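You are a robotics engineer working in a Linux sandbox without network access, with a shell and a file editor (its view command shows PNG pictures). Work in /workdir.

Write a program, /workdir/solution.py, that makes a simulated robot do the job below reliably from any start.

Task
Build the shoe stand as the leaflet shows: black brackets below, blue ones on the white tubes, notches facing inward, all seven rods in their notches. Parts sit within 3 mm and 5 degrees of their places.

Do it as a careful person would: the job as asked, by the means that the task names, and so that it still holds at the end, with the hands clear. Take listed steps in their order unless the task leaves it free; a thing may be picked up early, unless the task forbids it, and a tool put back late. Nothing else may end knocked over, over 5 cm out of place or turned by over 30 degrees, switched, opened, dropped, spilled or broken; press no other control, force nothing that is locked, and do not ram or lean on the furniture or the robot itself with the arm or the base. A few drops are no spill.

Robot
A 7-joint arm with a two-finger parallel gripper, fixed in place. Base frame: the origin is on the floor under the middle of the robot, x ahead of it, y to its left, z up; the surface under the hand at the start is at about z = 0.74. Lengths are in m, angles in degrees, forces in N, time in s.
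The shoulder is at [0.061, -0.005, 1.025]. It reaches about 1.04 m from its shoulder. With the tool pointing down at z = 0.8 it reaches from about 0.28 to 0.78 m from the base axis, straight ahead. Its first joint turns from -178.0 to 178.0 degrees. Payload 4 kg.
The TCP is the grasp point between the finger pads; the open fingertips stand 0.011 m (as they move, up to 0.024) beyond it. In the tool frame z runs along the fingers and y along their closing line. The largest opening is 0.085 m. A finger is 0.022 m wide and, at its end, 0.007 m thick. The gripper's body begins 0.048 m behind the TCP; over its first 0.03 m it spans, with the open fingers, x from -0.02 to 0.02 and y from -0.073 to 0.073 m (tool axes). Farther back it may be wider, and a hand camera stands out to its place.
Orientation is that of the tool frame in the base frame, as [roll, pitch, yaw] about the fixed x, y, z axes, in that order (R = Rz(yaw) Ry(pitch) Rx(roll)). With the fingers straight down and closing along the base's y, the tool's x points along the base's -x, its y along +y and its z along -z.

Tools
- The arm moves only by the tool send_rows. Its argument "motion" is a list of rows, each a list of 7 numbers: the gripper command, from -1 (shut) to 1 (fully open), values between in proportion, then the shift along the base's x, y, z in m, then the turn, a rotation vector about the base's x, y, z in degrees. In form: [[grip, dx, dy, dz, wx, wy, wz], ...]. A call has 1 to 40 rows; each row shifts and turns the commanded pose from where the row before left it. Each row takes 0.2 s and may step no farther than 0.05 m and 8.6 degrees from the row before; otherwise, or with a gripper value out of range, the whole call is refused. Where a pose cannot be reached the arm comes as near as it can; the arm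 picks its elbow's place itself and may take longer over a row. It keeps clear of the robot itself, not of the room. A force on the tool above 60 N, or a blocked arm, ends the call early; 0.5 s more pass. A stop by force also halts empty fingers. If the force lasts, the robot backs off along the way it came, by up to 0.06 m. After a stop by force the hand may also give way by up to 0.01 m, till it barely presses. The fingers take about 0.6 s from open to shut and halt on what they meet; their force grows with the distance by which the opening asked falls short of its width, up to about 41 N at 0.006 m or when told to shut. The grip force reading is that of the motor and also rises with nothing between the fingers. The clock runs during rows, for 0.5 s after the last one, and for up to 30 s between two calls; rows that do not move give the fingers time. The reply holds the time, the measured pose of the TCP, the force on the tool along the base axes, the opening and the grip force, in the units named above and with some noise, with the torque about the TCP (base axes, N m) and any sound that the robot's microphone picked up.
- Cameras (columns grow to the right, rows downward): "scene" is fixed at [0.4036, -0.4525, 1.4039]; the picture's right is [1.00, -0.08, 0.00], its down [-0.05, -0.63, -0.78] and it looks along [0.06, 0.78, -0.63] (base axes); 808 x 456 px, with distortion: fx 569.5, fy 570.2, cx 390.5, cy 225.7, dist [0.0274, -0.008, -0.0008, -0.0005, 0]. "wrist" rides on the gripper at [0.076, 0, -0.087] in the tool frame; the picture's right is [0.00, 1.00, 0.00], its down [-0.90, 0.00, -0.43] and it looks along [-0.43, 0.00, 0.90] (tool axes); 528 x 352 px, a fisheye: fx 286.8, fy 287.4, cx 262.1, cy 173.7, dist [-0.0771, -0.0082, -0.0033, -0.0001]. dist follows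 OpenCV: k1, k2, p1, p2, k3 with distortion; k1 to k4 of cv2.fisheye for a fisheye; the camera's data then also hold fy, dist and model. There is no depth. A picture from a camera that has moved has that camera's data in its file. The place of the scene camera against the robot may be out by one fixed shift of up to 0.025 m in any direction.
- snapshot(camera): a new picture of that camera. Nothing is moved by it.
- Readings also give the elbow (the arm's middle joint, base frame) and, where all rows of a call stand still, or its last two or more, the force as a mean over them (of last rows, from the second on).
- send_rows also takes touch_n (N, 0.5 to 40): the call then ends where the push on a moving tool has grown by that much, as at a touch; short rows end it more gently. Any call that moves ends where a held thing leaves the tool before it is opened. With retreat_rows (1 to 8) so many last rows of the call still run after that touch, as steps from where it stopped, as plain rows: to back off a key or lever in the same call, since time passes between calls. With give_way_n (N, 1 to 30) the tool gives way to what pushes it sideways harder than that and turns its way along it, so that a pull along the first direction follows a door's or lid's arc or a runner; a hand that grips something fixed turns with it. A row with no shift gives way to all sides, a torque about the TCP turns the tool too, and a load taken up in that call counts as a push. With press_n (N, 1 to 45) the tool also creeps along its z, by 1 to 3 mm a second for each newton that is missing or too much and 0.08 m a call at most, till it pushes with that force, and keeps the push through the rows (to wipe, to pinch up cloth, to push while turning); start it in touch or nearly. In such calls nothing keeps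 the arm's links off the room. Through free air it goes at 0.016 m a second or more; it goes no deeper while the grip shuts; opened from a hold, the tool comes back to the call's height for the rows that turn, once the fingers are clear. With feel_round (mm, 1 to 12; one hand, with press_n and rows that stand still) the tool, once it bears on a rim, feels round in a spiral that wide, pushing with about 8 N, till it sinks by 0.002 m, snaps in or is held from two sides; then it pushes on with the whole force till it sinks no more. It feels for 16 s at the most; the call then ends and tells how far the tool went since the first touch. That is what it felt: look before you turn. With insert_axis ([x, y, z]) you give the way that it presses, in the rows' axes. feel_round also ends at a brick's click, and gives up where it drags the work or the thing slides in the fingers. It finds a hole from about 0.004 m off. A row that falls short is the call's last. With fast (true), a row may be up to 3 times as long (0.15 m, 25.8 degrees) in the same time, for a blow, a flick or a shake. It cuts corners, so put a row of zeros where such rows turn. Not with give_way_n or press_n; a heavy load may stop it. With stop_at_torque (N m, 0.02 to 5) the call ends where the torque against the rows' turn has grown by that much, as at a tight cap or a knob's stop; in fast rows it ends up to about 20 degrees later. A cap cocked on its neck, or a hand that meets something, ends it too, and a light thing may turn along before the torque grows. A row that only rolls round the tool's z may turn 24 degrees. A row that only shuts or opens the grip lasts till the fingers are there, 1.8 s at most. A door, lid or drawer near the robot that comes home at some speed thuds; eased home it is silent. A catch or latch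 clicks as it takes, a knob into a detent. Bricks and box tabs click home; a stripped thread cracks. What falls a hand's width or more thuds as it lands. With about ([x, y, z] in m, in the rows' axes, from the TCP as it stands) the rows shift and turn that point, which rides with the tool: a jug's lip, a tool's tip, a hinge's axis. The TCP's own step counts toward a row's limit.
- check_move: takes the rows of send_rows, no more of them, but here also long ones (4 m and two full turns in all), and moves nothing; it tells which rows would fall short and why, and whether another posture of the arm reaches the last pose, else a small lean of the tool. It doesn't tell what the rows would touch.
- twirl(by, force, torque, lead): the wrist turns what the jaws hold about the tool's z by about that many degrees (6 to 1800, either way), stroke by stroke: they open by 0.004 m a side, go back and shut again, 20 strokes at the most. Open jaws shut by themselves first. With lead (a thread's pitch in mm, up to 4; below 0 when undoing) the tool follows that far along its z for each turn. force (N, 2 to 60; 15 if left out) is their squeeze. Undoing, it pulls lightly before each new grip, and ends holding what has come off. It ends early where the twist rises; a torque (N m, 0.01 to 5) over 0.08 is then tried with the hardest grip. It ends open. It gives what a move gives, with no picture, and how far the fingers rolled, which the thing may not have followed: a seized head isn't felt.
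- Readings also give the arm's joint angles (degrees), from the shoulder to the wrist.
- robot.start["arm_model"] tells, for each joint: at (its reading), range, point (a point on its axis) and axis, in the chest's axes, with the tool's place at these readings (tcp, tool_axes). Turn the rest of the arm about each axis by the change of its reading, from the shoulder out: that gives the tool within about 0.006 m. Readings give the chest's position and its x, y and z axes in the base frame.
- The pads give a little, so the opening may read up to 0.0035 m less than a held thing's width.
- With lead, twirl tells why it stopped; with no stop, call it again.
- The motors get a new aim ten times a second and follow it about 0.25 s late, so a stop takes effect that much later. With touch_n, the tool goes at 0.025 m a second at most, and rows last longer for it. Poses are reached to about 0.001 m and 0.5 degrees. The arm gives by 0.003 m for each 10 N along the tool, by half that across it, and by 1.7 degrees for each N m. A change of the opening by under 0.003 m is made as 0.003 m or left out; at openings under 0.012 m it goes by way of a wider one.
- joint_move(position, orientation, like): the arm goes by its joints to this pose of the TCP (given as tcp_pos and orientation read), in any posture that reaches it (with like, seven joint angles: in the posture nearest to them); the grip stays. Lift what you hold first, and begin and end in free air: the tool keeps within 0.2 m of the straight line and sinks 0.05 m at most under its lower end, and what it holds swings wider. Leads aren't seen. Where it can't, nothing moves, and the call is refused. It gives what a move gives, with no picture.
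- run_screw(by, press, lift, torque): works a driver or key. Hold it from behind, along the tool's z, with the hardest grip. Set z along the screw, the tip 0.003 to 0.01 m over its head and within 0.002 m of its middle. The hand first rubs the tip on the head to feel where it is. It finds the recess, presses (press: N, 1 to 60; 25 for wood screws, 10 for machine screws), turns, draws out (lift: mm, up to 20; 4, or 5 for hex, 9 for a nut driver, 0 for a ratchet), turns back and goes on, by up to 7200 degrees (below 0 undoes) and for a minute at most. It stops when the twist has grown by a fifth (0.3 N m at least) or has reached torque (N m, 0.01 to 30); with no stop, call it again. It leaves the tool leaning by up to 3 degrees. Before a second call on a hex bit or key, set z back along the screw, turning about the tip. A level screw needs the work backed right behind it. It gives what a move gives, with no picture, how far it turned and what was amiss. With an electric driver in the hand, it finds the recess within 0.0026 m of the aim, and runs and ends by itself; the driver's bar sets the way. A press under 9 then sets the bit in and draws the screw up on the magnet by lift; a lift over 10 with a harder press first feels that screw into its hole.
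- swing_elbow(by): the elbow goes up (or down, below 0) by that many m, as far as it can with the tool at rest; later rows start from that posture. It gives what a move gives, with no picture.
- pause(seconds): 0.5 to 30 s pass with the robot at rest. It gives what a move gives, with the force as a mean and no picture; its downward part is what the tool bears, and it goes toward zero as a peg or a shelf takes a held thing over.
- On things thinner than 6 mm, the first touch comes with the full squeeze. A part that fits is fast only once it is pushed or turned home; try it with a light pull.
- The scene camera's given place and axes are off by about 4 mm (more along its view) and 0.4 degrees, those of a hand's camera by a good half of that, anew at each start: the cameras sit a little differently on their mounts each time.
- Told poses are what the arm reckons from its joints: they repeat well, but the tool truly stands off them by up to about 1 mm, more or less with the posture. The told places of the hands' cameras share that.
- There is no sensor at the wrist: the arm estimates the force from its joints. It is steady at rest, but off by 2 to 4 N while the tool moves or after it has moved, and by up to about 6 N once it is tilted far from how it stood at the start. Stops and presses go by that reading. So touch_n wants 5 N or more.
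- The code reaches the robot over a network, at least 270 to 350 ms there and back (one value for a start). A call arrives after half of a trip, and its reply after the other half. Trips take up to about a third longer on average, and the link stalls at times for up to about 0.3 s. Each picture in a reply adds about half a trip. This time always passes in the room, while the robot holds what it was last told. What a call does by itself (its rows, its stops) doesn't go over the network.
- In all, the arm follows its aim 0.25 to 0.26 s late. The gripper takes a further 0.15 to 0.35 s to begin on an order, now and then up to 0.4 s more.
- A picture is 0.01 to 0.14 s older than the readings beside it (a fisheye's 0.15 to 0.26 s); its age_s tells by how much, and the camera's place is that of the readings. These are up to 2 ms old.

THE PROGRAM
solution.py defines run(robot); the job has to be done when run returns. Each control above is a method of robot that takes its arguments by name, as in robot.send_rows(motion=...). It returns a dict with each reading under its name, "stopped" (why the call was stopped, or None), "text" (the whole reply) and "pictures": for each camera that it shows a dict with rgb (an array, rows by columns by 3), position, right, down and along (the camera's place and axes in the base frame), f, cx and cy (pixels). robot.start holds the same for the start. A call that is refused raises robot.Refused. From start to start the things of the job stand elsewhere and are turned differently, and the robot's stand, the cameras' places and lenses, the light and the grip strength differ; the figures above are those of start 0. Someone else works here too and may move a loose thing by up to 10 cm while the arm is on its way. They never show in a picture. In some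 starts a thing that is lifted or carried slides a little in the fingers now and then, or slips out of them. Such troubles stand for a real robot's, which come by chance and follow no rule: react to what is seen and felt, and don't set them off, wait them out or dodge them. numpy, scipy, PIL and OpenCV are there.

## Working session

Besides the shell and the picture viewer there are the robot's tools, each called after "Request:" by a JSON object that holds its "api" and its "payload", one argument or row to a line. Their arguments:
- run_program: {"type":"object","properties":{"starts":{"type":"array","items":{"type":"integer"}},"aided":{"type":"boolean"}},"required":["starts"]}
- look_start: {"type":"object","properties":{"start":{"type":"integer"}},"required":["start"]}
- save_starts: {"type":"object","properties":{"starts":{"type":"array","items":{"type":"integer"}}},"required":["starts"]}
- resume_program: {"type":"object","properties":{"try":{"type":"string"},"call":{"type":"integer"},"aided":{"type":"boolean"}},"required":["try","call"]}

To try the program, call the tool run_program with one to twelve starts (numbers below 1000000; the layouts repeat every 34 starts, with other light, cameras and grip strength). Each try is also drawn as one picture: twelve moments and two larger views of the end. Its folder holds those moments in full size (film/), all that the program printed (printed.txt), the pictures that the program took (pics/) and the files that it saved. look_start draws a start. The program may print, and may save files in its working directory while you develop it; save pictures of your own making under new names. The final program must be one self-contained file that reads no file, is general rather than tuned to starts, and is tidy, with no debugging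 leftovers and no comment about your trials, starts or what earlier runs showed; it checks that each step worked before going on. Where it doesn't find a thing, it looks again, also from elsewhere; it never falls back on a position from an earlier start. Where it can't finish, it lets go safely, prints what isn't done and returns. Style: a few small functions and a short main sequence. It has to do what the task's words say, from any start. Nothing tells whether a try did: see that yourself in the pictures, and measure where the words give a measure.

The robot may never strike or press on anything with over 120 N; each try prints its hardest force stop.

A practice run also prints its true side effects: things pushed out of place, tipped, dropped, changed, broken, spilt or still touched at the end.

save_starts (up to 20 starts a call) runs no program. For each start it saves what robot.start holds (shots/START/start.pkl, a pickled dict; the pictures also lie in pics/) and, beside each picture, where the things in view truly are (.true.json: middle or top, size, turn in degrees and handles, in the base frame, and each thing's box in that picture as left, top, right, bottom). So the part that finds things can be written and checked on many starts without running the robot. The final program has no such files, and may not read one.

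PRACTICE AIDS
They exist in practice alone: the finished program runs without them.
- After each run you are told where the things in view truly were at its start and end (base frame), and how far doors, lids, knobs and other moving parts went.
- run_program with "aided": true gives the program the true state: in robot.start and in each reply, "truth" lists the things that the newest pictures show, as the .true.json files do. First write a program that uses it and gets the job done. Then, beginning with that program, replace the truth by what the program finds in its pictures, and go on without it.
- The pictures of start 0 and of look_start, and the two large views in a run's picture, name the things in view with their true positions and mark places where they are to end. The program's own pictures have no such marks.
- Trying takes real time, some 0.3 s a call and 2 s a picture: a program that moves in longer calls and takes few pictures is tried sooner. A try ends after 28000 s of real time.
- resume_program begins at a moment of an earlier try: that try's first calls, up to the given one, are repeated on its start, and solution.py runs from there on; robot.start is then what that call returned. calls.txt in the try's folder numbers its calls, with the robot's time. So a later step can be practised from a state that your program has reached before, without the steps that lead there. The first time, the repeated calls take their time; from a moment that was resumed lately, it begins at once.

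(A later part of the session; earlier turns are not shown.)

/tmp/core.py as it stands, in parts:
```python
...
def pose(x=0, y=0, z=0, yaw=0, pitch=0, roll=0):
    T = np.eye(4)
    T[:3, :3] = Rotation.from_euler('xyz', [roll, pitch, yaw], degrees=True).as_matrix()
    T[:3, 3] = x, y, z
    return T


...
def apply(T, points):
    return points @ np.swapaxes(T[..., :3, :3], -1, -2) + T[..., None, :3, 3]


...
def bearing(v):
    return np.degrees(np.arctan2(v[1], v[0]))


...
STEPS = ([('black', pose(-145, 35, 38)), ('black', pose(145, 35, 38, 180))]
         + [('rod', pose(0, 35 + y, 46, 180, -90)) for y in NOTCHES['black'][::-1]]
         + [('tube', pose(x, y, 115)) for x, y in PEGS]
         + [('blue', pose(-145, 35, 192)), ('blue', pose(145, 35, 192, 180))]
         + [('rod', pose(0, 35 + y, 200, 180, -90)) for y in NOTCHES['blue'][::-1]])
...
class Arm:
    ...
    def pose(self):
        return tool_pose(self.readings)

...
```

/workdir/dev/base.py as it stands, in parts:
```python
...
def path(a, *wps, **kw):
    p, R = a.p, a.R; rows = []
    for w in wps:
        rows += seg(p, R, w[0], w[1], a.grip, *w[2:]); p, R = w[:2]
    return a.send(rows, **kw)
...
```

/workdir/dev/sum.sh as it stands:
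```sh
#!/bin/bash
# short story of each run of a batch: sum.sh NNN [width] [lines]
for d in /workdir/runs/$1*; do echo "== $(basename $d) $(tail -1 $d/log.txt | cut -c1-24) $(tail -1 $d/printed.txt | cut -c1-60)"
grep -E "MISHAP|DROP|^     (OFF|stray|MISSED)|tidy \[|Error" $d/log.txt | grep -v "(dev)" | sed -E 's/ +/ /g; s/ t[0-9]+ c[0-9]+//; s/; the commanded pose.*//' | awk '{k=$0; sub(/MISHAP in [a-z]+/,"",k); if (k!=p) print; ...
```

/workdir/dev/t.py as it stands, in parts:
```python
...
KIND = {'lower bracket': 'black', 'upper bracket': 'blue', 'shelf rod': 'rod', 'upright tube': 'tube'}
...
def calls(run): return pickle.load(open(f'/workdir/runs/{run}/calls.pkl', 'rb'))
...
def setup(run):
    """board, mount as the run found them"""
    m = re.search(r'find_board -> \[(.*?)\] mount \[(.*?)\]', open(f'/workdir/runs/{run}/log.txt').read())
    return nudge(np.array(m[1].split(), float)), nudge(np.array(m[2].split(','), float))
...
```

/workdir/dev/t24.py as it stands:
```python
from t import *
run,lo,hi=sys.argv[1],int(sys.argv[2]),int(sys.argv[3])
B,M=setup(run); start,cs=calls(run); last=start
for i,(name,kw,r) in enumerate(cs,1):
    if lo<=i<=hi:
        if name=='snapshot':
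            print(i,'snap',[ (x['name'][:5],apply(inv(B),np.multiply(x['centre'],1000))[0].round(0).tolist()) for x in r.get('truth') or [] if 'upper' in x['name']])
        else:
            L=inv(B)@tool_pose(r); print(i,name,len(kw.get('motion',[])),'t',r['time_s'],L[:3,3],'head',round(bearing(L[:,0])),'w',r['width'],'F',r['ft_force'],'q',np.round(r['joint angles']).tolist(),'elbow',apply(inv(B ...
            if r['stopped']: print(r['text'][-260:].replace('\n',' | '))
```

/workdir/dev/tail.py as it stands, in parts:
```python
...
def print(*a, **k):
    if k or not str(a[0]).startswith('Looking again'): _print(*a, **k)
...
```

Request:
{"api": "run_program", "payload": {
  "starts": [34,57,59,60,62,63,65,66,67,46],
  "aided": true
}}

```text
start 34: the program ran to its end; ended at 585 s after 332 calls; force stops 0; side effects: none; picture: runs/018_start34/film.png
truly, at the start (base frame, m): lower bracket middle [0.564, 0.136, 0.774], turned -45.0 degrees; lower bracket middle [0.604, 0.096, 0.774], turned 135.0 degrees; shelf rod middle [0.279, 0.484, 0.762], turned 45.0 degrees; shelf rod middle [0.257, 0.507, 0.762], turned 45.0 degrees; shelf rod middle [0.234, 0.53, 0.762], turned 45.0 degrees; upright tube middle [0.684, 0.256, 0.821], turned -45.0 degrees; upright tube middle [0.724, 0.216, 0.821], turned -45.0 degrees; upright tube middle [0.764, 0.177, 0.821], turned -45.0 degrees; upright tube middle [0.803, 0.137, 0.821], turned -45.0 degrees; upper bracket middle [0.643, 0.057, 0.774], turned -45.0 degrees; upper bracket middle [0.683, 0.017, 0.774], turned 135.0 degrees; shelf rod middle [0.211, 0.552, 0.762], turned 45.0 degrees; shelf rod middle [0.189, 0.575, 0.762], turned 45.0 degrees; shelf rod middle [0.166, 0.598, 0.762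], turned 45.0 degrees; shelf rod middle [0.144, 0.62, 0.762], turned 45.0 degrees
truly, at the end (base frame, m): lower bracket middle [0.357, 0.456, 0.778], turned -45.0 degrees; lower bracket middle [0.562, 0.251, 0.778], turned 135.0 degrees; shelf rod middle [0.496, 0.39, 0.786], turned -45.0 degrees; shelf rod middle [0.46, 0.353, 0.786], turned -45.0 degrees; shelf rod middle [0.423, 0.316, 0.786], turned -45.0 degrees; upright tube middle [0.421, 0.519, 0.855], turned -16.0 degrees; upright tube middle [0.293, 0.392, 0.855], turned -16.0 degrees; upright tube middle [0.498, 0.187, 0.855], turned -15.0 degrees; upright tube middle [0.625, 0.315, 0.855], turned -15.0 degrees; upper bracket middle [0.357, 0.456, 0.932], turned -45.0 degrees; upper bracket middle [0.562, 0.251, 0.932], turned 135.0 degrees; shelf rod middle [0.502, 0.395, 0.94], turned -45.0 degrees; shelf rod middle [0.474, 0.368, 0.94], turned -45.0 degrees; shelf rod middle [0.445, 0.339, 0.94], turned -45.0 degrees; shelf rod middle [0.418, 0.311, 0.94], turned -45.0 degrees
The shoe stand is built.

start 57: the program ran to its end; ended at 568 s after 332 calls; force stops 0; side effects: none; picture: runs/018_start57/film.png
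truly, at the start (base frame, m): lower bracket middle [0.387, 0.242, 0.774], turned -45.0 degrees; lower bracket middle [0.427, 0.202, 0.774], turned 135.0 degrees; shelf rod middle [0.103, 0.59, 0.762], turned 45.0 degrees; shelf rod middle [0.08, 0.613, 0.762], turned 45.0 degrees; shelf rod middle [0.057, 0.636, 0.762], turned 45.0 degrees; upright tube middle [0.508, 0.362, 0.821], turned -45.0 degrees; upright tube middle [0.547, 0.322, 0.821], turned -45.0 degrees; upright tube middle [0.587, 0.283, 0.821], turned -45.0 degrees; upright tube middle [0.626, 0.243, 0.821], turned -45.0 degrees; upper bracket middle [0.489, 0.166, 0.774], turned 133.0 degrees; upper bracket middle [0.506, 0.123, 0.774], turned 135.0 degrees; shelf rod middle [0.035, 0.658, 0.762], turned 45.0 degrees; shelf rod middle [0.012, 0.681, 0.762], turned 45.0 degrees; shelf rod middle [-0.011, 0.704, 0.762], turned 45.0 degrees; shelf rod middle [-0.033, 0.726, 0.762], turned 45.0 degrees; base pan middle [0.283, 0.46, 0.76], turned -45.0 degrees
truly, at the end (base frame, m): lower bracket middle [0.181, 0.562, 0.778], turned -45.0 degrees; lower bracket middle [0.386, 0.357, 0.778], turned 135.0 degrees; shelf rod middle [0.321, 0.496, 0.786], turned 135.0 degrees; shelf rod middle [0.283, 0.459, 0.786], turned 135.0 degrees; shelf rod middle [0.247, 0.422, 0.786], turned 135.0 degrees; upright tube middle [0.245, 0.626, 0.855], turned -14.0 degrees; upright tube middle [0.118, 0.499, 0.855], turned 15.0 degrees; upright tube middle [0.322, 0.293, 0.855], turned -15.0 degrees; upright tube middle [0.45, 0.42, 0.855], turned -15.0 degrees; upper bracket middle [0.181, 0.562, 0.932], turned -45.0 degrees; upper bracket middle [0.386, 0.357, 0.932], turned 135.0 degrees; shelf rod middle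 [0.325, 0.502, 0.94], turned 135.0 degrees; shelf rod middle [0.297, 0.474, 0.94], turned 135.0 degrees; shelf rod middle [0.269, 0.446, 0.94], turned 135.0 degrees; shelf rod middle [0.242, 0.417, 0.94], turned 135.0 degrees
The shoe stand is built.

start 59: the program ran to its end; ended at 659 s after 362 calls; force stops 0; side effects: none; picture: runs/018_start59/film.png
truly, at the start (base frame, m): lower bracket middle [0.395, -0.153, 0.774], turned -90.0 degrees; lower bracket middle [0.395, -0.209, 0.774], turned 90.0 degrees; shelf rod middle [0.44, 0.295, 0.762], turned 0.0 degrees; shelf rod middle [0.44, 0.327, 0.762], turned 0.0 degrees; shelf rod middle [0.44, 0.359, 0.762], turned 0.0 degrees; upright tube middle [0.565, -0.153, 0.821], turned -90.0 degrees; upright tube middle [0.565, -0.209, 0.821], turned -90.0 degrees; upright tube middle [0.565, -0.265, 0.821], turned -90.0 degrees; upright tube middle [0.565, -0.321, 0.821], turned -90.0 degrees; upper bracket middle [0.395, -0.265, 0.774], turned -90.0 degrees; upper bracket middle [0.415, -0.364, 0.771], turned -61.0 degrees; shelf rod middle [0.44, 0.391, 0.762], turned 0.0 degrees; shelf rod middle [0.44, 0.423, 0.762], turned 0.0 degrees; shelf rod middle [0.44, 0.455, 0.762], turned 0.0 degrees; shelf rod middle [0.44, 0.487, 0.762], turned 0.0 degrees; base pan middle [0.475, 0.075, 0.76], turned -90.0 degrees
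truly, at the end (base frame, m): lower bracket middle [0.475, 0.22, 0.778], turned -90.0 degrees; lower bracket middle [0.475, -0.07, 0.778], turned 90.0 degrees; shelf rod middle [0.527, 0.075, 0.786], turned 90.0 degrees; shelf rod middle [0.475, 0.075, 0.786], turned 90.0 degrees; shelf rod middle [0.423, 0.075, 0.786], turned 90.0 degrees; upright tube middle [0.565, 0.22, 0.855], turned -30.0 degrees; upright tube middle [0.384, 0.22, 0.855], turned -29.0 degrees; upright tube middle [0.385, -0.07, 0.855], turned -60.0 degrees; upright tube middle [0.565, -0.07, 0.855], turned -60.0 degrees; upper bracket middle [0.475, 0.22, 0.932], turned -90.0 degrees; upper bracket middle [0.475, -0.07, 0.932], turned 90.0 degrees; shelf rod middle [0.535, 0.074, 0.94], turned 90.0 degrees; shelf rod middle [0.495, 0.074, 0.94], turned 90.0 degrees; shelf rod middle [0.455, 0.075, 0.94], turned 90.0 degrees; shelf rod middle [0.415, 0.075, 0.94], turned 90.0 degrees
The shoe stand is built.

start 60: the program ran to its end; ended at 623 s after 337 calls; force stops 0; side effects: none; picture: runs/018_start60/film.png
truly, at the start (base frame, m): lower bracket middle [0.395, -0.153, 0.774], turned -90.0 degrees; lower bracket middle [0.367, -0.223, 0.774], turned 91.0 degrees; shelf rod middle [0.44, 0.295, 0.762], turned 0.0 degrees; shelf rod middle [0.44, 0.327, 0.762], turned 0.0 degrees; shelf rod middle [0.44, 0.359, 0.762], turned 0.0 degrees; upright tube middle [0.565, -0.153, 0.821], turned -90.0 degrees; upright tube middle [0.565, -0.209, 0.821], turned -90.0 degrees; upright tube middle [0.565, -0.265, 0.821], turned -90.0 degrees; upright tube middle [0.565, -0.321, 0.821], turned -90.0 degrees; upper bracket middle [0.395, -0.265, 0.774], turned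 -90.0 degrees; upper bracket middle [0.35, -0.347, 0.771], turned 84.0 degrees; shelf rod middle [0.44, 0.391, 0.762], turned 0.0 degrees; shelf rod middle [0.44, 0.423, 0.762], turned 0.0 degrees; shelf rod middle [0.44, 0.455, 0.762], turned 0.0 degrees; shelf rod middle [0.44, 0.487, 0.762], turned 0.0 degrees; base pan middle [0.475, 0.075, 0.76], turned -90.0 degrees
truly, at the end (base frame, m): lower bracket middle [0.476, 0.221, 0.778], turned -90.0 degrees; lower bracket middle [0.475, -0.069, 0.778], turned 90.0 degrees; shelf rod middle [0.528, 0.076, 0.786], turned 90.0 degrees; shelf rod middle [0.476, 0.076, 0.786], turned 90.0 degrees; shelf rod middle [0.423, 0.076, 0.786], turned 90.0 degrees; upright tube middle [0.566, 0.221, 0.855], turned -27.0 degrees; upright tube middle [0.386, 0.222, 0.855], turned -30.0 degrees; upright tube middle [0.385, -0.07, 0.855], turned -57.0 degrees; upright tube middle [0.565, -0.071, 0.855], turned -60.0 degrees; upper bracket middle [0.476, 0.222, 0.932], turned -90.0 degrees; upper bracket middle [0.475, -0.073, 0.932], turned 90.0 degrees; shelf rod middle [0.536, 0.074, 0.94], turned 90.0 degrees; shelf rod middle [0.496, 0.076, 0.94], turned 90.0 degrees; shelf rod middle [0.456, 0.076, 0.94], turned 90.0 degrees; shelf rod middle [0.416, 0.075, 0.94], turned 90.0 degrees
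The shoe stand is built.

start 62: the program ran to its end; ended at 694 s after 391 calls; force stops 0; side effects: none; picture: runs/018_start62/film.png
truly, at the start (base frame, m): lower bracket middle [0.564, 0.206, 0.774], turned -45.0 degrees; lower bracket middle [0.322, 0.319, 0.774], turned -141.0 degrees; shelf rod middle [0.279, 0.555, 0.762], turned 45.0 degrees; shelf rod middle [0.257, 0.578, 0.762], turned 45.0 degrees; shelf rod middle [0.234, 0.6, 0.762], turned 45.0 degrees; upright tube middle [0.684, 0.327, 0.821], turned -45.0 degrees; upright tube middle [0.724, 0.287, 0.821], turned -45.0 degrees; upright tube middle [0.764, 0.247, 0.821], turned -45.0 degrees; upright tube middle [0.803, 0.208, 0.821], turned -45.0 degrees; upper bracket middle [0.643, 0.127, 0.774], turned -45.0 degrees; upper bracket middle [0.683, 0.088, 0.774], turned 135.0 degrees; shelf rod middle [0.211, 0.623, 0.762], turned 45.0 degrees; shelf rod middle [0.189, 0.646, 0.762], turned 45.0 degrees; shelf rod middle [0.166, 0.668, 0.762], turned 45.0 degrees; shelf rod middle [0.144, 0.691, 0.762], turned 45.0 degrees
truly, at the end (base frame, m): lower bracket middle [0.563, 0.321, 0.778], turned 135.0 degrees; lower bracket middle [0.358, 0.526, 0.778], turned -45.0 degrees; shelf rod middle [0.497, 0.461, 0.786], turned 135.0 degrees; shelf rod middle [0.461, 0.424, 0.786], turned 135.0 degrees; shelf rod middle [0.423, 0.387, 0.786], turned 135.0 degrees; upright tube middle [0.421, 0.59, 0.855], turned -17.0 degrees; upright tube middle [0.294, 0.462, 0.855], turned -15.0 degrees; upright tube middle [0.499, 0.257, 0.855], turned -45.0 degrees; upright tube middle [0.626, 0.385, 0.855], turned -45.0 degrees; upper bracket middle [0.358, 0.526, 0.932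], turned -45.0 degrees; upper bracket middle [0.563, 0.321, 0.932], turned 135.0 degrees; shelf rod middle [0.503, 0.467, 0.94], turned 135.0 degrees; shelf rod middle [0.475, 0.438, 0.94], turned 135.0 degrees; shelf rod middle [0.446, 0.409, 0.94], turned 135.0 degrees; shelf rod middle [0.418, 0.381, 0.94], turned 135.0 degrees
The shoe stand is built.

start 63: the program ran to its end; ended at 688 s after 384 calls; force stops 0; side effects: none; picture: runs/018_start63/film.png
truly, at the start (base frame, m): lower bracket middle [0.423, 0.206, 0.774], turned -45.0 degrees; lower bracket middle [0.478, 0.184, 0.774], turned 129.0 degrees; shelf rod middle [0.138, 0.555, 0.762], turned 45.0 degrees; shelf rod middle [0.115, 0.578, 0.762], turned 45.0 degrees; shelf rod middle [0.093, 0.6, 0.762], turned 45.0 degrees; upright tube middle [0.543, 0.327, 0.821], turned -45.0 degrees; upright tube middle [0.583, 0.287, 0.821], turned -45.0 degrees; upright tube middle [0.622, 0.247, 0.821], turned -45.0 degrees; upright tube middle [0.662, 0.208, 0.821], turned -45.0 degrees; upper bracket middle [0.502, 0.127, 0.774], turned -45.0 degrees; upper bracket middle [0.503, 0.046, 0.771], turned -32.0 degrees; shelf rod middle [0.07, 0.623, 0.762], turned 45.0 degrees; shelf rod middle [0.047, 0.646, 0.762], turned 45.0 degrees; shelf rod middle [0.025, 0.668, 0.762], turned 45.0 degrees; shelf rod middle [0.002, 0.691, 0.762], turned 45.0 degrees; shoe stand kit board middle [0.293, 0.4, 0.755], turned -45.0 degrees
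truly, at the end (base frame, m): lower bracket middle [0.215, 0.527, 0.778], turned -45.0 degrees; lower bracket middle [0.421, 0.322, 0.778], turned 135.0 degrees; shelf rod middle [0.355, 0.461, 0.786], turned 135.0 degrees; shelf rod middle [0.318, 0.424, 0.786], turned 135.0 degrees; shelf rod middle [0.281, 0.388, 0.786], turned 135.0 degrees; upright tube middle [0.279, 0.591, 0.855], turned -15.0 degrees; upright tube middle [0.151, 0.464, 0.855], turned 13.0 degrees; upright tube middle [0.357, 0.258, 0.855], turned -45.0 degrees; upright tube middle [0.484, 0.385, 0.855], turned -44.0 degrees; upper bracket middle [0.215, 0.528, 0.932], turned -45.0 degrees; upper bracket middle [0.42, 0.322, 0.932], turned 135.0 degrees; shelf rod middle [0.361, 0.467, 0.94], turned 135.0 degrees; shelf rod middle [0.332, 0.44, 0.94], turned 135.0 degrees; shelf rod middle [0.304, 0.411, 0.94], turned 135.0 degrees; shelf rod middle [0.275, 0.383, 0.94], turned 135.0 degrees
The shoe stand is built.

start 65: the program ran to its end; ended at 584 s after 331 calls; force stops 0; side effects: none; picture: runs/018_start65/film.png
truly, at the start (base frame, m): lower bracket middle [0.458, 0.242, 0.774], turned -45.0 degrees; lower bracket middle [0.498, 0.202, 0.774], turned 135.0 degrees; shelf rod middle [0.173, 0.59, 0.762], turned 45.0 degrees; shelf rod middle [0.151, 0.613, 0.762], turned 45.0 degrees; shelf rod middle [0.128, 0.636, 0.762], turned 45.0 degrees; upright tube middle [0.578, 0.362, 0.821], turned -45.0 degrees; upright tube middle [0.618, 0.322, 0.821], turned -45.0 degrees; upright tube middle [0.658, 0.283, 0.821], turned -45.0 degrees; upright tube middle [0.697, 0.243, 0.821], turned -45.0 degrees; upper bracket middle [0.537, 0.163, 0.774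], turned -45.0 degrees; upper bracket middle [0.615, 0.094, 0.771], turned -68.0 degrees; shelf rod middle [0.105, 0.658, 0.762], turned 45.0 degrees; shelf rod middle [0.083, 0.681, 0.762], turned 45.0 degrees; shelf rod middle [0.06, 0.704, 0.762], turned 45.0 degrees; shelf rod middle [0.037, 0.726, 0.762], turned 45.0 degrees; base pan middle [0.354, 0.46, 0.76], turned -45.0 degrees
truly, at the end (base frame, m): lower bracket middle [0.251, 0.562, 0.778], turned -45.0 degrees; lower bracket middle [0.456, 0.357, 0.778], turned 135.0 degrees; shelf rod middle [0.39, 0.496, 0.786], turned 135.0 degrees; shelf rod middle [0.353, 0.46, 0.786], turned 135.0 degrees; shelf rod middle [0.316, 0.423, 0.786], turned 135.0 degrees; upright tube middle [0.315, 0.626, 0.855], turned -15.0 degrees; upright tube middle [0.187, 0.499, 0.855], turned 13.0 degrees; upright tube middle [0.393, 0.293, 0.855], turned -46.0 degrees; upright tube middle [0.52, 0.42, 0.855], turned -45.0 degrees; upper bracket middle [0.251, 0.562, 0.932], turned -45.0 degrees; upper bracket middle [0.456, 0.357, 0.932], turned 135.0 degrees; shelf rod middle [0.396, 0.502, 0.94], turned 135.0 degrees; shelf rod middle [0.368, 0.473, 0.94], turned 135.0 degrees; shelf rod middle [0.339, 0.445, 0.94], turned 135.0 degrees; shelf rod middle [0.311, 0.417, 0.94], turned 135.0 degrees
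The shoe stand is built.

start 66: the program ran to its end; ended at 615 s after 341 calls; force stops 0; side effects: none; picture: runs/018_start66/film.png
truly, at the start (base frame, m): lower bracket middle [0.458, 0.171, 0.774], turned -45.0 degrees; lower bracket middle [0.498, 0.132, 0.774], turned 135.0 degrees; shelf rod middle [0.173, 0.52, 0.762], turned 45.0 degrees; shelf rod middle [0.151, 0.542, 0.762], turned 45.0 degrees; shelf rod middle [0.128, 0.565, 0.762], turned 45.0 degrees; upright tube middle [0.578, 0.291, 0.821], turned -45.0 degrees; upright tube middle [0.618, 0.252, 0.821], turned -45.0 degrees; upright tube middle [0.658, 0.212, 0.821], turned -45.0 degrees; upright tube middle [0.697, 0.173, 0.821], turned -45.0 degrees; upper bracket middle [0.537, 0.092, 0.774], turned -45.0 degrees; upper bracket middle [0.587, -0.002, 0.771], turned -9.0 degrees; shelf rod middle [0.105, 0.588, 0.762], turned 45.0 degrees; shelf rod middle [0.083, 0.61, 0.762], turned 45.0 degrees; shelf rod middle [0.06, 0.633, 0.762], turned 45.0 degrees; shelf rod middle [0.037, 0.655, 0.762], turned 45.0 degrees; base pan middle [0.354, 0.389, 0.76], turned -45.0 degrees
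truly, at the end (base frame, m): lower bracket middle [0.251, 0.491, 0.778], turned -45.0 degrees; lower bracket middle [0.456, 0.286, 0.778], turned 135.0 degrees; shelf rod middle [0.39, 0.426, 0.786], turned 135.0 degrees; shelf rod middle [0.353, 0.389, 0.786], turned 135.0 degrees; shelf rod middle [0.316, 0.352, 0.786], turned 135.0 degrees; upright tube middle [0.314, 0.555, 0.855], turned -19.0 degrees; upright tube middle [0.187, 0.427, 0.855], turned -16.0 degrees; upright tube middle [0.393, 0.222, 0.855], turned -45.0 degrees; upright tube middle [0.52, 0.35, 0.855], turned -45.0 degrees; upper bracket middle [0.25, 0.491, 0.932], turned -45.0 degrees; upper bracket middle [0.456, 0.286, 0.932], turned 135.0 degrees; shelf rod middle [0.394, 0.432, 0.94], turned 135.0 degrees; shelf rod middle [0.367, 0.404, 0.94], turned 135.0 degrees; shelf rod middle [0.338, 0.375, 0.94], turned 135.0 degrees; shelf rod middle [0.31, 0.347, 0.94], turned 135.0 degrees
The shoe stand is built.

start 67: the program ran to its end; ended at 589 s after 332 calls; force stops 0; side effects: none; picture: runs/018_start67/film.png
truly, at the start (base frame, m): lower bracket middle [0.494, 0.277, 0.774], turned -45.0 degrees; lower bracket middle [0.533, 0.238, 0.774], turned 135.0 degrees; shelf rod middle [0.209, 0.626, 0.762], turned 45.0 degrees; shelf rod middle [0.186, 0.648, 0.762], turned 45.0 degrees; shelf rod middle [0.163, 0.671, 0.762], turned 45.0 degrees; upright tube middle [0.614, 0.397, 0.821], turned -45.0 degrees; upright tube middle [0.653, 0.358, 0.821], turned -45.0 degrees; upright tube middle [0.693, 0.318, 0.821], turned -45.0 degrees; upright tube middle [0.733, 0.279, 0.821], turned -45.0 degrees; upper bracket middle [0.573, 0.198, 0.774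], turned -45.0 degrees; upper bracket middle [0.683, 0.152, 0.771], turned -59.0 degrees; shelf rod middle [0.141, 0.694, 0.762], turned 45.0 degrees; shelf rod middle [0.118, 0.716, 0.762], turned 45.0 degrees; shelf rod middle [0.095, 0.739, 0.762], turned 45.0 degrees; shelf rod middle [0.073, 0.762, 0.762], turned 45.0 degrees
truly, at the end (base frame, m): lower bracket middle [0.286, 0.597, 0.778], turned -45.0 degrees; lower bracket middle [0.491, 0.393, 0.778], turned 135.0 degrees; shelf rod middle [0.426, 0.531, 0.786], turned 135.0 degrees; shelf rod middle [0.389, 0.494, 0.786], turned 135.0 degrees; shelf rod middle [0.353, 0.458, 0.786], turned 135.0 degrees; upright tube middle [0.35, 0.661, 0.855], turned -15.0 degrees; upright tube middle [0.223, 0.533, 0.855], turned -15.0 degrees; upright tube middle [0.427, 0.329, 0.855], turned -45.0 degrees; upright tube middle [0.554, 0.456, 0.855], turned -45.0 degrees; upper bracket middle [0.286, 0.597, 0.932], turned -45.0 degrees; upper bracket middle [0.491, 0.392, 0.932], turned 135.0 degrees; shelf rod middle [0.432, 0.537, 0.94], turned 135.0 degrees; shelf rod middle [0.403, 0.509, 0.94], turned 135.0 degrees; shelf rod middle [0.375, 0.481, 0.94], turned 135.0 degrees; shelf rod middle [0.347, 0.452, 0.94], turned 135.0 degrees
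The shoe stand is built.

start 46: the program ran to its end; ended at 621 s after 350 calls; force stops 0; side effects: none; picture: runs/018_start46/film.png
truly, at the start (base frame, m): lower bracket middle [0.402, 0.209, 0.774], turned -39.0 degrees; lower bracket middle [0.462, 0.167, 0.774], turned 135.0 degrees; shelf rod middle [0.138, 0.555, 0.762], turned 45.0 degrees; shelf rod middle [0.115, 0.578, 0.762], turned 45.0 degrees; shelf rod middle [0.093, 0.6, 0.762], turned 45.0 degrees; upright tube middle [0.543, 0.327, 0.821], turned -45.0 degrees; upright tube middle [0.583, 0.287, 0.821], turned -45.0 degrees; upright tube middle [0.622, 0.247, 0.821], turned -45.0 degrees; upright tube middle [0.662, 0.208, 0.821], turned -45.0 degrees; upper bracket middle [0.502, 0.127, 0.774], turned -45.0 degrees; upper bracket middle [0.638, 0.075, 0.752], turned -45.0 degrees; shelf rod middle [0.07, 0.623, 0.762], turned 45.0 degrees; shelf rod middle [0.047, 0.646, 0.762], turned 45.0 degrees; shelf rod middle [0.025, 0.668, 0.762], turned 45.0 degrees; shelf rod middle [0.002, 0.691, 0.762], turned 45.0 degrees; shoe stand kit board middle [0.293, 0.4, 0.755], turned -45.0 degrees
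truly, at the end (base frame, m): lower bracket middle [0.216, 0.527, 0.778], turned -45.0 degrees; lower bracket middle [0.421, 0.322, 0.778], turned 135.0 degrees; shelf rod middle [0.355, 0.461, 0.786], turned 135.0 degrees; shelf rod middle [0.317, 0.425, 0.786], turned 135.0 degrees; shelf rod middle [0.28, 0.388, 0.786], turned 135.0 degrees; upright tube middle [0.279, 0.59, 0.855], turned -15.0 degrees; upright tube middle [0.151, 0.464, 0.855], turned 15.0 degrees; upright tube middle [0.357, 0.258, 0.855], turned -48.0 degrees; upright tube middle [0.485, 0.385, 0.855], turned -45.0 degrees; upper bracket middle [0.421, 0.321, 0.932], turned 135.0 degrees; upper bracket middle [0.215, 0.527, 0.932], turned -45.0 degrees; shelf rod middle [0.36, 0.466, 0.94], turned 135.0 degrees; shelf rod middle [0.333, 0.438, 0.94], turned 135.0 degrees; shelf rod middle [0.304, 0.41, 0.94], turned 135.0 degrees; shelf rod middle [0.275, 0.382, 0.94], turned 135.0 degrees
The shoe stand is built.
```

```bash
cd /workdir; ls runs/018_start60; dev/sum.sh 018 130 5; cat > dev/t32.py <<'EOF'
# end errors (pan frame) from the last truths of aided runs
from t import *
import os
def last_truth(run):
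    start,cs=calls(run); seen={}
    snaps=[r for n,k,r in cs if n=='snapshot' and r.get('truth')]
    for r in snaps[-6:]:
        for x in r['truth']: seen[(x['name'],*np.round(x['centre'],2))]=x
    return list(seen.values())
for pat in sys.argv[1:]:
  for run in sorted(glob.glob(f'/workdir/runs/{pat}*')):
    run=os.path.basename(run); tr=last_truth(run)
    blk=[x for x in tr if x['name']=='lower bracket']
    if len(blk)!=2: print(run,'?'); continue
    B=setup(run)[0]; c=[apply(inv(B),np.multiply(x['centre'],1000))[0] for x in blk]; c.sort(key=lambda p:p[0])
    P=B@pose(*((c[0]+c[1])/2-(0,35,38)),bearing(c[1]-c[0]))@pose()
    out=[]
    for k,T in STEPS:
        cand=[apply(inv(P),np.multiply(x['centre'],1000))[0]-T[:3,3] for x in tr if KIND.get(x['name'])==k]
        d=min(cand,key=norm) if cand else np.full(3,np.nan); out.append((k,d))
    print(run,'pan',(inv(B)@P)[:2,3],'blue',*[d[:2] for k,d in out if k=='blue'],'rod x',np.array([d[0] for k,d in out if k=='rod']),'max',round(max(norm(d) for k,d in out),1))
EOF
cd dev; python t32.py 018 013 016; python - <<'EOF'
import sys; sys.path.insert(0,'/workdir/dev')
from t import *
start,cs=calls('018_start60'); print([r['truth'][:2] for n,k,r in cs if r.get('truth')][-1])
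EOF
```

```text
calls.pkl
calls.txt
film
film.png
log.txt
pics
printed.txt
solution.py
== 018_start34 [332 t584 c42] END The shoe stand is built.
== 018_start46 [350 t620 c49] END The shoe stand is built.
 stray blue [472.3 14.8 11.2] rpy[ 8.7 -87.9 171.2] true [472.7 15.5 11.8] yaw 0 tilt 90
[27] tidy ['blue']
== 018_start57 [332 t568 c42] END The shoe stand is built.
== 018_start59 [362 t658 c48] END The shoe stand is built.
[295] MISHAP in pick stopped in row 4: the held thing left the tool
== 018_start60 [337 t622 c43] END The shoe stand is built.
 OFF blue [143.8 35.7 192. ] rpy[ -0. 0. 179.9] true [148. 34. 191.7] yaw -180 tilt 1
== 018_start62 [391 t694 c54] END The shoe stand is built.
[242] MISHAP in place stopped in row 7: the held thing left the tool
[324] MISHAP in pick stopped in row 4: the held thing left the tool
== 018_start63 [384 t687 c61] END The shoe stand is built.
[60] MISHAP in place stopped in row 4: the held thing left the tool
[239] MISHAP in pick stopped in row 4: the held thing left the tool
== 018_start65 [331 t583 c53] END The shoe stand is built.
== 018_start66 [341 t615 c42] END The shoe stand is built.
== 018_start67 [332 t589 c42] END The shoe stand is built.
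018_start34 pan [-0.1  0.6] blue [0. 0.] [-0.  0.] rod x [0.  0.7 0.7 0.7 0.  0.  0.7] max 0.9
018_start46 pan [-0.4  1.3] blue [-0.6 -0.7] [ 0.7 -0.7] rod x [ 0.1 -1.4 -1.4  0.1  0.8  0.1 -0.6] max 1.7
018_start57 pan [-0.1  1. ] blue [ 0. -0.] [-0. -0.] rod x [ 0.7 -0.   0.7 -0.7 -0.7 -0.7  0.7] max 0.9
018_start59 pan [-0.7  1.2] blue [ 0.1 -0. ] [ 0.1 -0. ] rod x [0.1 0.1 0.1 1.1 1.1 0.1 0.1] max 1.1
018_start60 pan [-1.  -0.7] blue [-1.1 -0. ] [3.9 0. ] rod x [-0.2 -0.1  0.1  1.7 -0.1  0.   1.1] max 3.9
018_start62 pan [0.6 0.2] blue [0. 0.] [-0.  0.] rod x [-0.7 -0.  -0.7 -0.7  0.   0.   0. ] max 1.1
018_start63 pan [-0.4 -0.1] blue [-0.9  0.7] [-0.3 -0.7] rod x [ 0.6  0.5 -0.3  0.6 -0.9 -0.3 -1.1] max 1.2
018_start65 pan [-0.2  1.1] blue [ 0. -0.] [-0. -0.] rod x [-0.  -0.7 -0.7 -0.   0.7 -0.  -0. ] max 0.8
018_start66 pan [0.9 0.8] blue [-0.7 -0.7] [-0.1 -0. ] rod x [-0.8 -0.8 -0.8 -2.2 -1.5 -1.5 -1.5] max 2.3
018_start67 pan [ 0.1 -0.1] blue [ 0.5 -0. ] [ 0.4 -0.7] rod x [1.3 1.1 1.  1.3 0.5 0.4 1. ] max 1.4
013_start11 pan [ 0.5 -0.9] blue [ 0.2 -0. ] [-0.5 -0. ] rod x [-0.6 -0.5 -0.4 -0.6 -0.5 -0.5  0.4] max 1.0
013_start12 pan [43.3  2.5] blue [-1.8  0.7] [-1. -0.] rod x [-1.8 -1.7 -1.6 -1.4 -1.6 -1.9 -1.9] max 40.9
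013_start13 pan [0.1 0.4] blue [-0.7 -0.7] [ 0.7 -0.7] rod x [ 0.  -1.4 -0.7  0.  -0.  -0.7  0. ] max 1.6
013_start16 pan [0.1 0.1] blue [-0.6 -0. ] [0.  0.7] rod x [ 0.1  0.1 -0.6 -0.6  0.1  0.8  0.1] max 1.2
013_start8 pan [0.3 1.2] blue [-1.1 -0.7] [ 0.2 -0. ] rod x [-0.6 -0.4  0.4 -1.3 -1.2 -1.1 -1. ] max 1.4
013_start9 pan [-0.1  0.2] blue [0. 0.] [-0.  0.] rod x [0.7 0.  0.  0.7 0.7 0.  0.7] max 1.4
016_start15 pan [0.4 0.1] blue [-1.4  0. ] [-0.  0.] rod x [-0.7  0.  -1.4  0.  -1.4  0.   0. ] max 1.5
016_start19 pan [ 0.2 -0.1] blue [0. 0.] [ 0.7 -0.7] rod x [ 1.4 -0.7  0.7  0.7  1.4  0.7  0.7] max 1.5
016_start21 pan [ 1.3 -0.1] blue [-0.3  0.7] [-0.4 -0. ] rod x [-0.2 -0.3 -0.5 -0.2 -0.3 -0.4 -0.5] max 0.9
016_start22 pan [-0.6  1. ] blue [ 0.8 -0.7] [ 0.7 -0.7] rod x [1.4 0.  0.7 1.4 0.  0.7 0.7] max 1.5
016_start24 pan [-0.1  0.9] blue [0.5 0. ] [0.5 0. ] rod x [-0.5 -0.5  0.5 -0.5 -0.5 -0.5 -0.5] max 120.0
016_start27 pan [0.  0.6] blue [-0.2 -0. ] [ 0.4 -0. ] rod x [ 0.6 -0.3  0.3  0.6  1.2  1.1  0.3] max 1.2
[{'name': 'lower bracket', 'centre': [0.476, 0.221, 0.778], 'size': [0.024, 0.202, 0.056], 'yaw': -90.0, 'tilt': 0, 'foot_top_z': [0.75, 0.806]}, {'name': 'lower bracket', 'centre': [0.475, -0.069, 0.778], 'size': [0.024, 0.202, 0.056], 'yaw': 90.0, 'tilt': 0, 'foot_top_z': [0.75, 0.806]}]
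```

```bash
cd /workdir && awk '/place blue/{n++} n==2' runs/018_start60/log.txt | sed -E 's/ +/ /g; s/ t[0-9]+ c[0-9]+//' | grep -vE "fit (rod|tube|black|pan)" | cut -c1-175 | head -40; cd dev; python - <<'EOF'
from t import *
B,M=setup('018_start60'); start,cs=calls('018_start60'); last=None
for i,(n,k,r) in enumerate(cs,1):
    if n=='snapshot' and i>200:
        b=[(apply(inv(B),np.multiply(x['centre'],1000))[0].round(0).tolist(),x['tilt']) for x in r.get('truth') or [] if x['name']=='upper bracket']
        b=[x for x in b if 100<x[0][0]<200]
        if b and b!=last: print(i,b); last=b
EOF
```

```text
[235] place blue [144.3 35.4 192. ] rpy[ -0. -0. 180.] w 20.8 tool [144.3 35.7 204.3] rpy[-180. -19.8 90. ]
[239] fit blue 1 v [143.9 34.2 245.4] rpy[ -0.1 -0.2 179.6] moved [-0.7 0.1 -1.4 -0. 0. -0.1] q 0.52 s 80 HAND
[239] fit blue 1 v [144. 34.4 243.3] rpy[ -1.4 -0.2 179.6] moved [-0.8 0.1 -3.5 -0. -1.3 -0. ] q 0.61 s 97 HAND
[239] fit blue 1 v [144. 34.4 243.3] rpy[ -1.6 -0.2 179.6] moved [-0.9 0.1 -3.5 -0. -1.5 -0. ] q 0.61 s 97 HAND
[241] rows 18 ['touch_n'] [145. 36.9 208.5] F [-0.3, -1.1, 0.6] w 0.0208 stopped in row 17: touch; the commanded pose now lies on the row's line, as far along as the tool got
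[241] release 
[246] fit blue 2 v [144.3 35.4 191.4] rpy[ -0.1 -0. 179.7] moved [ 0.1 -0.1 -0.6 -0.1 -0. -0.2] q 0.54 s 233 
[246] fit blue 2 v [144.3 35.4 191.3] rpy[ -0.1 -0.1 179.7] moved [ 0.1 -0.1 -0.7 -0.1 -0.1 -0.2] q 0.54 s 232 
[246] fit blue 2 v [144.3 35.4 191.6] rpy[ 0.1 -0.1 -0.3] moved [-0.1 0.1 -0.4 0.1 -0.1 -0.3] q 0.35 s 132 
[246] fit blue 2 v [144.3 35.5 191.6] rpy[ 0.1 -0.1 -0.3] moved [-0.1 0.1 -0.4 0.1 -0.1 -0.3] q 0.35 s 132 
[246] release -> blue [144.3 35.4 192. ] rpy[ -0. -0. 180.] pan [-0.7 0.5 -0. ] rpy[ 0. 0. -0.] undone 4
[251] pick rod [-316. 0.1 22. ] ax[-90. 90.] cost 0.0 tool [-316. 2.3 34.3] rpy[180. -20. 90.]
[253] rows 12 ['touch_n'] [-315.9 2.3 34.4] F [-1.2, -2.1, 0.9] w 0.0241 
[255] place rod [ -0.6 95.5 200. ] ax[-0. 90.] w 11.9 tool [ -2.9 95.5 212.3] rpy[-180. -20.2 179.9]
[260] rows 18 ['touch_n'] [ -2.5 95.6 217.6] F [-1.5, -0.4, 2.6] w 0.0119 stopped in row 15: touch; the commanded pose now lies on the row's line, as far along as the tool got
[260] release 
[265] release -> rod [ -1.5 95.9 200. ] ax[-0.1 90. ] pan [-1.3 0.9 -0. ] rpy[ 0. -0. -0.1] undone 3
[270] pick rod [-348. 0.1 22. ] ax[-90. 90.] cost 0.0 tool [-348. 2.3 34.3] rpy[180. -20. 90.]
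[272] rows 12 ['touch_n'] [-347.6 2.4 34. ] F [-1.2, -1.6, 0.9] w 0.0238 
[274] place rod [ -1.2 55.9 200. ] ax[-0.1 90. ] w 11.6 tool [ -3.5 56. 212.2] rpy[-180. -19.9 179.9]
[279] rows 18 ['touch_n'] [ -4. 56.2 212.2] F [-2.2, -0.2, 1.5] w 0.0116 stopped in row 17: touch; the commanded pose now lies on the row's line, as far along as the tool got
[279] release 
[284] release -> rod [ -1.1 55.9 200. ] ax[-0.1 90. ] pan [-1.3 0.9 -0. ] rpy[ 0. -0. -0.1] undone 2
[289] pick rod [-380. 0.2 22. ] ax[-90. 90.] cost 0.0 tool [-380. 2.3 34.3] rpy[180. -20. 90.]
[291] rows 12 ['touch_n'] [-378.8 2.8 33.4] F [0.1, -0.3, 1.2] w 0.0244 
[293] place rod [ -1.3 15.9 200. ] ax[-0.1 90. ] w 11.6 tool [ -3.9 16. 211.6] rpy[-180. -20. 179.9]
[298] rows 18 ['touch_n'] [ -4.9 16. 210.8] F [-2.9, -1.5, 0.0] w 0.0116 stopped in row 17: touch; the commanded pose now lies on the row's line, as far along as the tool got
[298] release 
[303] release -> rod [ -1. 15.9 200. ] ax[-0.1 90. ] pan [-1.3 0.9 -0. ] rpy[ 0. -0. -0.1] undone 1
[305] joint_move [7.9, 4.7, -2.2, 101.2, 0.6, 52.5, -1.4]
[310] pick rod [-412. 0.3 22. ] ax[-90. 90.] cost 0.0 tool [-412. 2.4 34.3] rpy[180. -20. 90.]
[312] rows 12 ['touch_n'] [-411.3 1.4 34.5] F [-0.5, -1.9, 0.4] w 0.0244 
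[314] place rod [ -1.3 -24.1 200. ] ax[-0.1 90. ] w 11.9 tool [ -2.7 -24. 212.9] rpy[-180. -20. 179.9]
[319] rows 18 ['touch_n'] [ -1.5 -24.2 213.5] F [-1.9, 0.4, -0.3] w 0.0119 stopped in row 16: touch; the commanded pose now lies on the row's line, as far along as the tool go
[319] release 
[324] release -> rod [ -0.6 -24.1 200. ] ax[-0.1 90. ] pan [-1.3 0.9 -0. ] rpy[ 0. -0. -0.1] undone 0
[324] survey 
[337] survey -> 15 parts, undone 0 pan [-1.3 0.9 -0. ] rpy[ 0. -0. -0.1]
 OFF blue [143.8 35.7 192. ] rpy[ -0. 0. 179.9] true [148. 34. 191.7] yaw -180 tilt 1
[337] END
239 [([143.0, 34.0, 242.0], 2)]
244 [([144.0, 35.0, 192.0], 0)]
263 [([149.0, 35.0, 192.0], 2)]
282 [([148.0, 35.0, 192.0], 1)]
301 [([149.0, 34.0, 192.0], 1)]
322 [([148.0, 34.0, 192.0], 1)]
```

```bash
cd /workdir/dev && python t24.py 018_start60 244 265 | cut -c1-175 | grep -v "^[a-z-]"; ls ../runs/018_start60/pics | tail -3; python - <<'EOF'
from t import *
B,M=setup('018_start60'); start,cs=calls('018_start60')
for i in (263,265):
    n,k,r=cs[i-1]
    print(i,n,[(x['name'][:7],apply(inv(B),np.multiply(x['centre'],1000))[0].round(0).tolist(),x['tilt']) for x in r.get('truth') or [] if x['centre'][2]>0.8])
EOF
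```

```text
244 snap [('upper', [-146.0, 35.0, 192.0]), ('upper', [144.0, 35.0, 192.0])]
245 send_rows 3 t 449.4 [205.6  36.5 327.9] head 90 w 0.0327 F [-0.1, 0.7, 0.3] q [-33.0, 6.0, -12.0, 99.0, -6.0, 58.0, 24.0] elbow [ 105. -347.  703.] 
246 snap [('upper', [-146.0, 35.0, 192.0]), ('upper', [144.0, 35.0, 192.0])]
247 send_rows 12 t 455.0 [-256.4    2.5  329. ] head 90 w 0.0241 F [0.0, 0.4, 1.2] q [25.0, 21.0, -36.0, 84.0, 32.0, 71.0, -67.0] elbow [  18. -242.  677.] 
248 send_rows 5 t 457.7 [-256.7    2.6  154. ] head 90 w 0.0241 F [-0.7, -0.1, -0.4] q [30.0, 32.0, -29.0, 103.0, 46.0, 45.0, -86.0] elbow [ -28. -189.  645.] 
249 snap [('upper', [-146.0, 35.0, 192.0]), ('upper', [144.0, 35.0, 192.0])]
250 send_rows 3 t 459.9 [-316.4    2.5   88.8] head 90 w 0.0241 F [-0.6, -0.9, 0.9] q [39.0, 42.0, -25.0, 97.0, 52.0, 44.0, -94.0] elbow [ -96. -157.  597.] 
251 snap [('upper', [-146.0, 35.0, 192.0]), ('upper', [144.0, 35.0, 192.0])]
252 send_rows 1 t 461.9 [-316.2    1.9   79.9] head 90 w 0.0241 F [-0.8, -0.2, 1.3] q [39.0, 43.0, -24.0, 98.0, 52.0, 43.0, -96.0] elbow [-101. -156.  594.] 
253 send_rows 12 t 465.1 [-315.9    2.2   34.4] head 90 w 0.0241 F [-1.2, -2.1, 0.9] q [42.0, 47.0, -20.0, 99.0, 57.0, 38.0, -101.0] elbow [-127. -150.  572.] 
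254 send_rows 1 t 466.7 [-315.9    2.3   34.3] head 90 w 0.0119 F [-1.7, -1.7, 1.2] q [42.0, 47.0, -20.0, 99.0, 57.0, 37.0, -101.0] elbow [-127. -150.  572.] 
255 send_rows 4 t 469.2 [-316.     2.1   88.3] head 90 w 0.0119 F [-0.6, -0.8, -0.3] q [40.0, 42.0, -24.0, 97.0, 51.0, 43.0, -94.0] elbow [-100. -162.  599.] 
256 send_rows 6 t 471.4 [-315.6    1.3  293.3] head 90 w 0.0119 F [-1.4, -0.1, -1.5] q [34.0, 28.0, -33.0, 80.0, 36.0, 70.0, -74.0] elbow [ -31. -214.  656.] 
257 send_rows 15 t 475.3 [ -2.4  95.4 291. ] head 180 w 0.0119 F [-2.3, 0.8, -0.2] q [-40.0, 43.0, -72.0, 79.0, 22.0, 77.0, 63.0] elbow [ 265. -173.  598.] 
258 send_rows 1 t 476.4 [ -3.8  95.2 267.7] head 180 w 0.0119 F [-2.0, -1.0, -0.4] q [-40.0, 43.0, -71.0, 83.0, 23.0, 73.0, 62.0] elbow [ 267. -170.  595.] 
259 send_rows 1 t 477.5 [ -2.6  95.4 267.6] head 180 w 0.0119 F [-1.2, 0.5, 0.3] q [-41.0, 43.0, -72.0, 83.0, 23.0, 72.0, 63.0] elbow [ 269. -172.  595.] 
260 send_rows 18 t 481.4 [ -2.5  95.6 217.6] head -180 w 0.0119 F [-1.5, -0.4, 2.6] q [-41.0, 47.0, -70.0, 88.0, 26.0, 66.0, 62.0] elbow [ 281. -157.  576.] stopped in row 15:
0.0, -140.0] | chest position: [0.0, 0.0, 1.025] | chest axes: [[1.0, 0.0, 0.0], [0.0, 1.0, 0.0], [0.0, 0.0, 1.0]] | stopped in row 15: the force on the tool changed by as muc
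261 send_rows 1 t 482.9 [ -2.4  95.6 217.6] head -180 w 0.0238 F [-1.5, -0.5, 1.2] q [-41.0, 47.0, -70.0, 88.0, 26.0, 66.0, 62.0] elbow [ 281. -157.  576.] 
262 send_rows 3 t 484.4 [ -2.1  95.8 273.1] head -180 w 0.0238 F [-1.0, -0.6, -0.2] q [-41.0, 44.0, -72.0, 82.0, 23.0, 74.0, 63.0] elbow [ 268. -171.  594.] 
263 snap [('upper', [-146.0, 35.0, 192.0]), ('upper', [149.0, 35.0, 192.0])]
264 send_rows 3 t 486.4 [ -2.9 155.3 337. ] head -180 w 0.0238 F [-3.2, 0.0, -0.8] q [-30.0, 46.0, -68.0, 59.0, 24.0, 89.0, 66.0] elbow [ 232. -128.  582.] 
265 snap [('upper', [-146.0, 35.0, 192.0]), ('upper', [149.0, 35.0, 192.0])]
378_wrist.png
380_wrist.json
380_wrist.png
263 snapshot [('upright', [-146.0, 125.0, 115.0], 0), ('upright', [-146.0, -55.0, 115.0], 0), ('upright', [146.0, -55.0, 115.0], 2), ('upright', [147.0, 124.0, 115.0], 2), ('upper b', [-146.0, 35.0, 192.0], 0), ('upper b', [149.0, 35.0, 192.0], 2), ('shelf r', [2.0, 95.0, 200.0], 0)]
265 snapshot [('upright', [-146.0, 125.0, 115.0], 0), ('upright', [-146.0, -55.0, 115.0], 0), ('upright', [146.0, -55.0, 115.0], 2), ('upright', [147.0, 124.0, 115.0], 2), ('upper b', [-146.0, 35.0, 192.0], 0), ('upper b', [149.0, 35.0, 192.0], 2), ('shelf r', [2.0, 95.0, 200.0], 0), ('shoe st', [53.0, 318.0, 133.0], 0)]
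```

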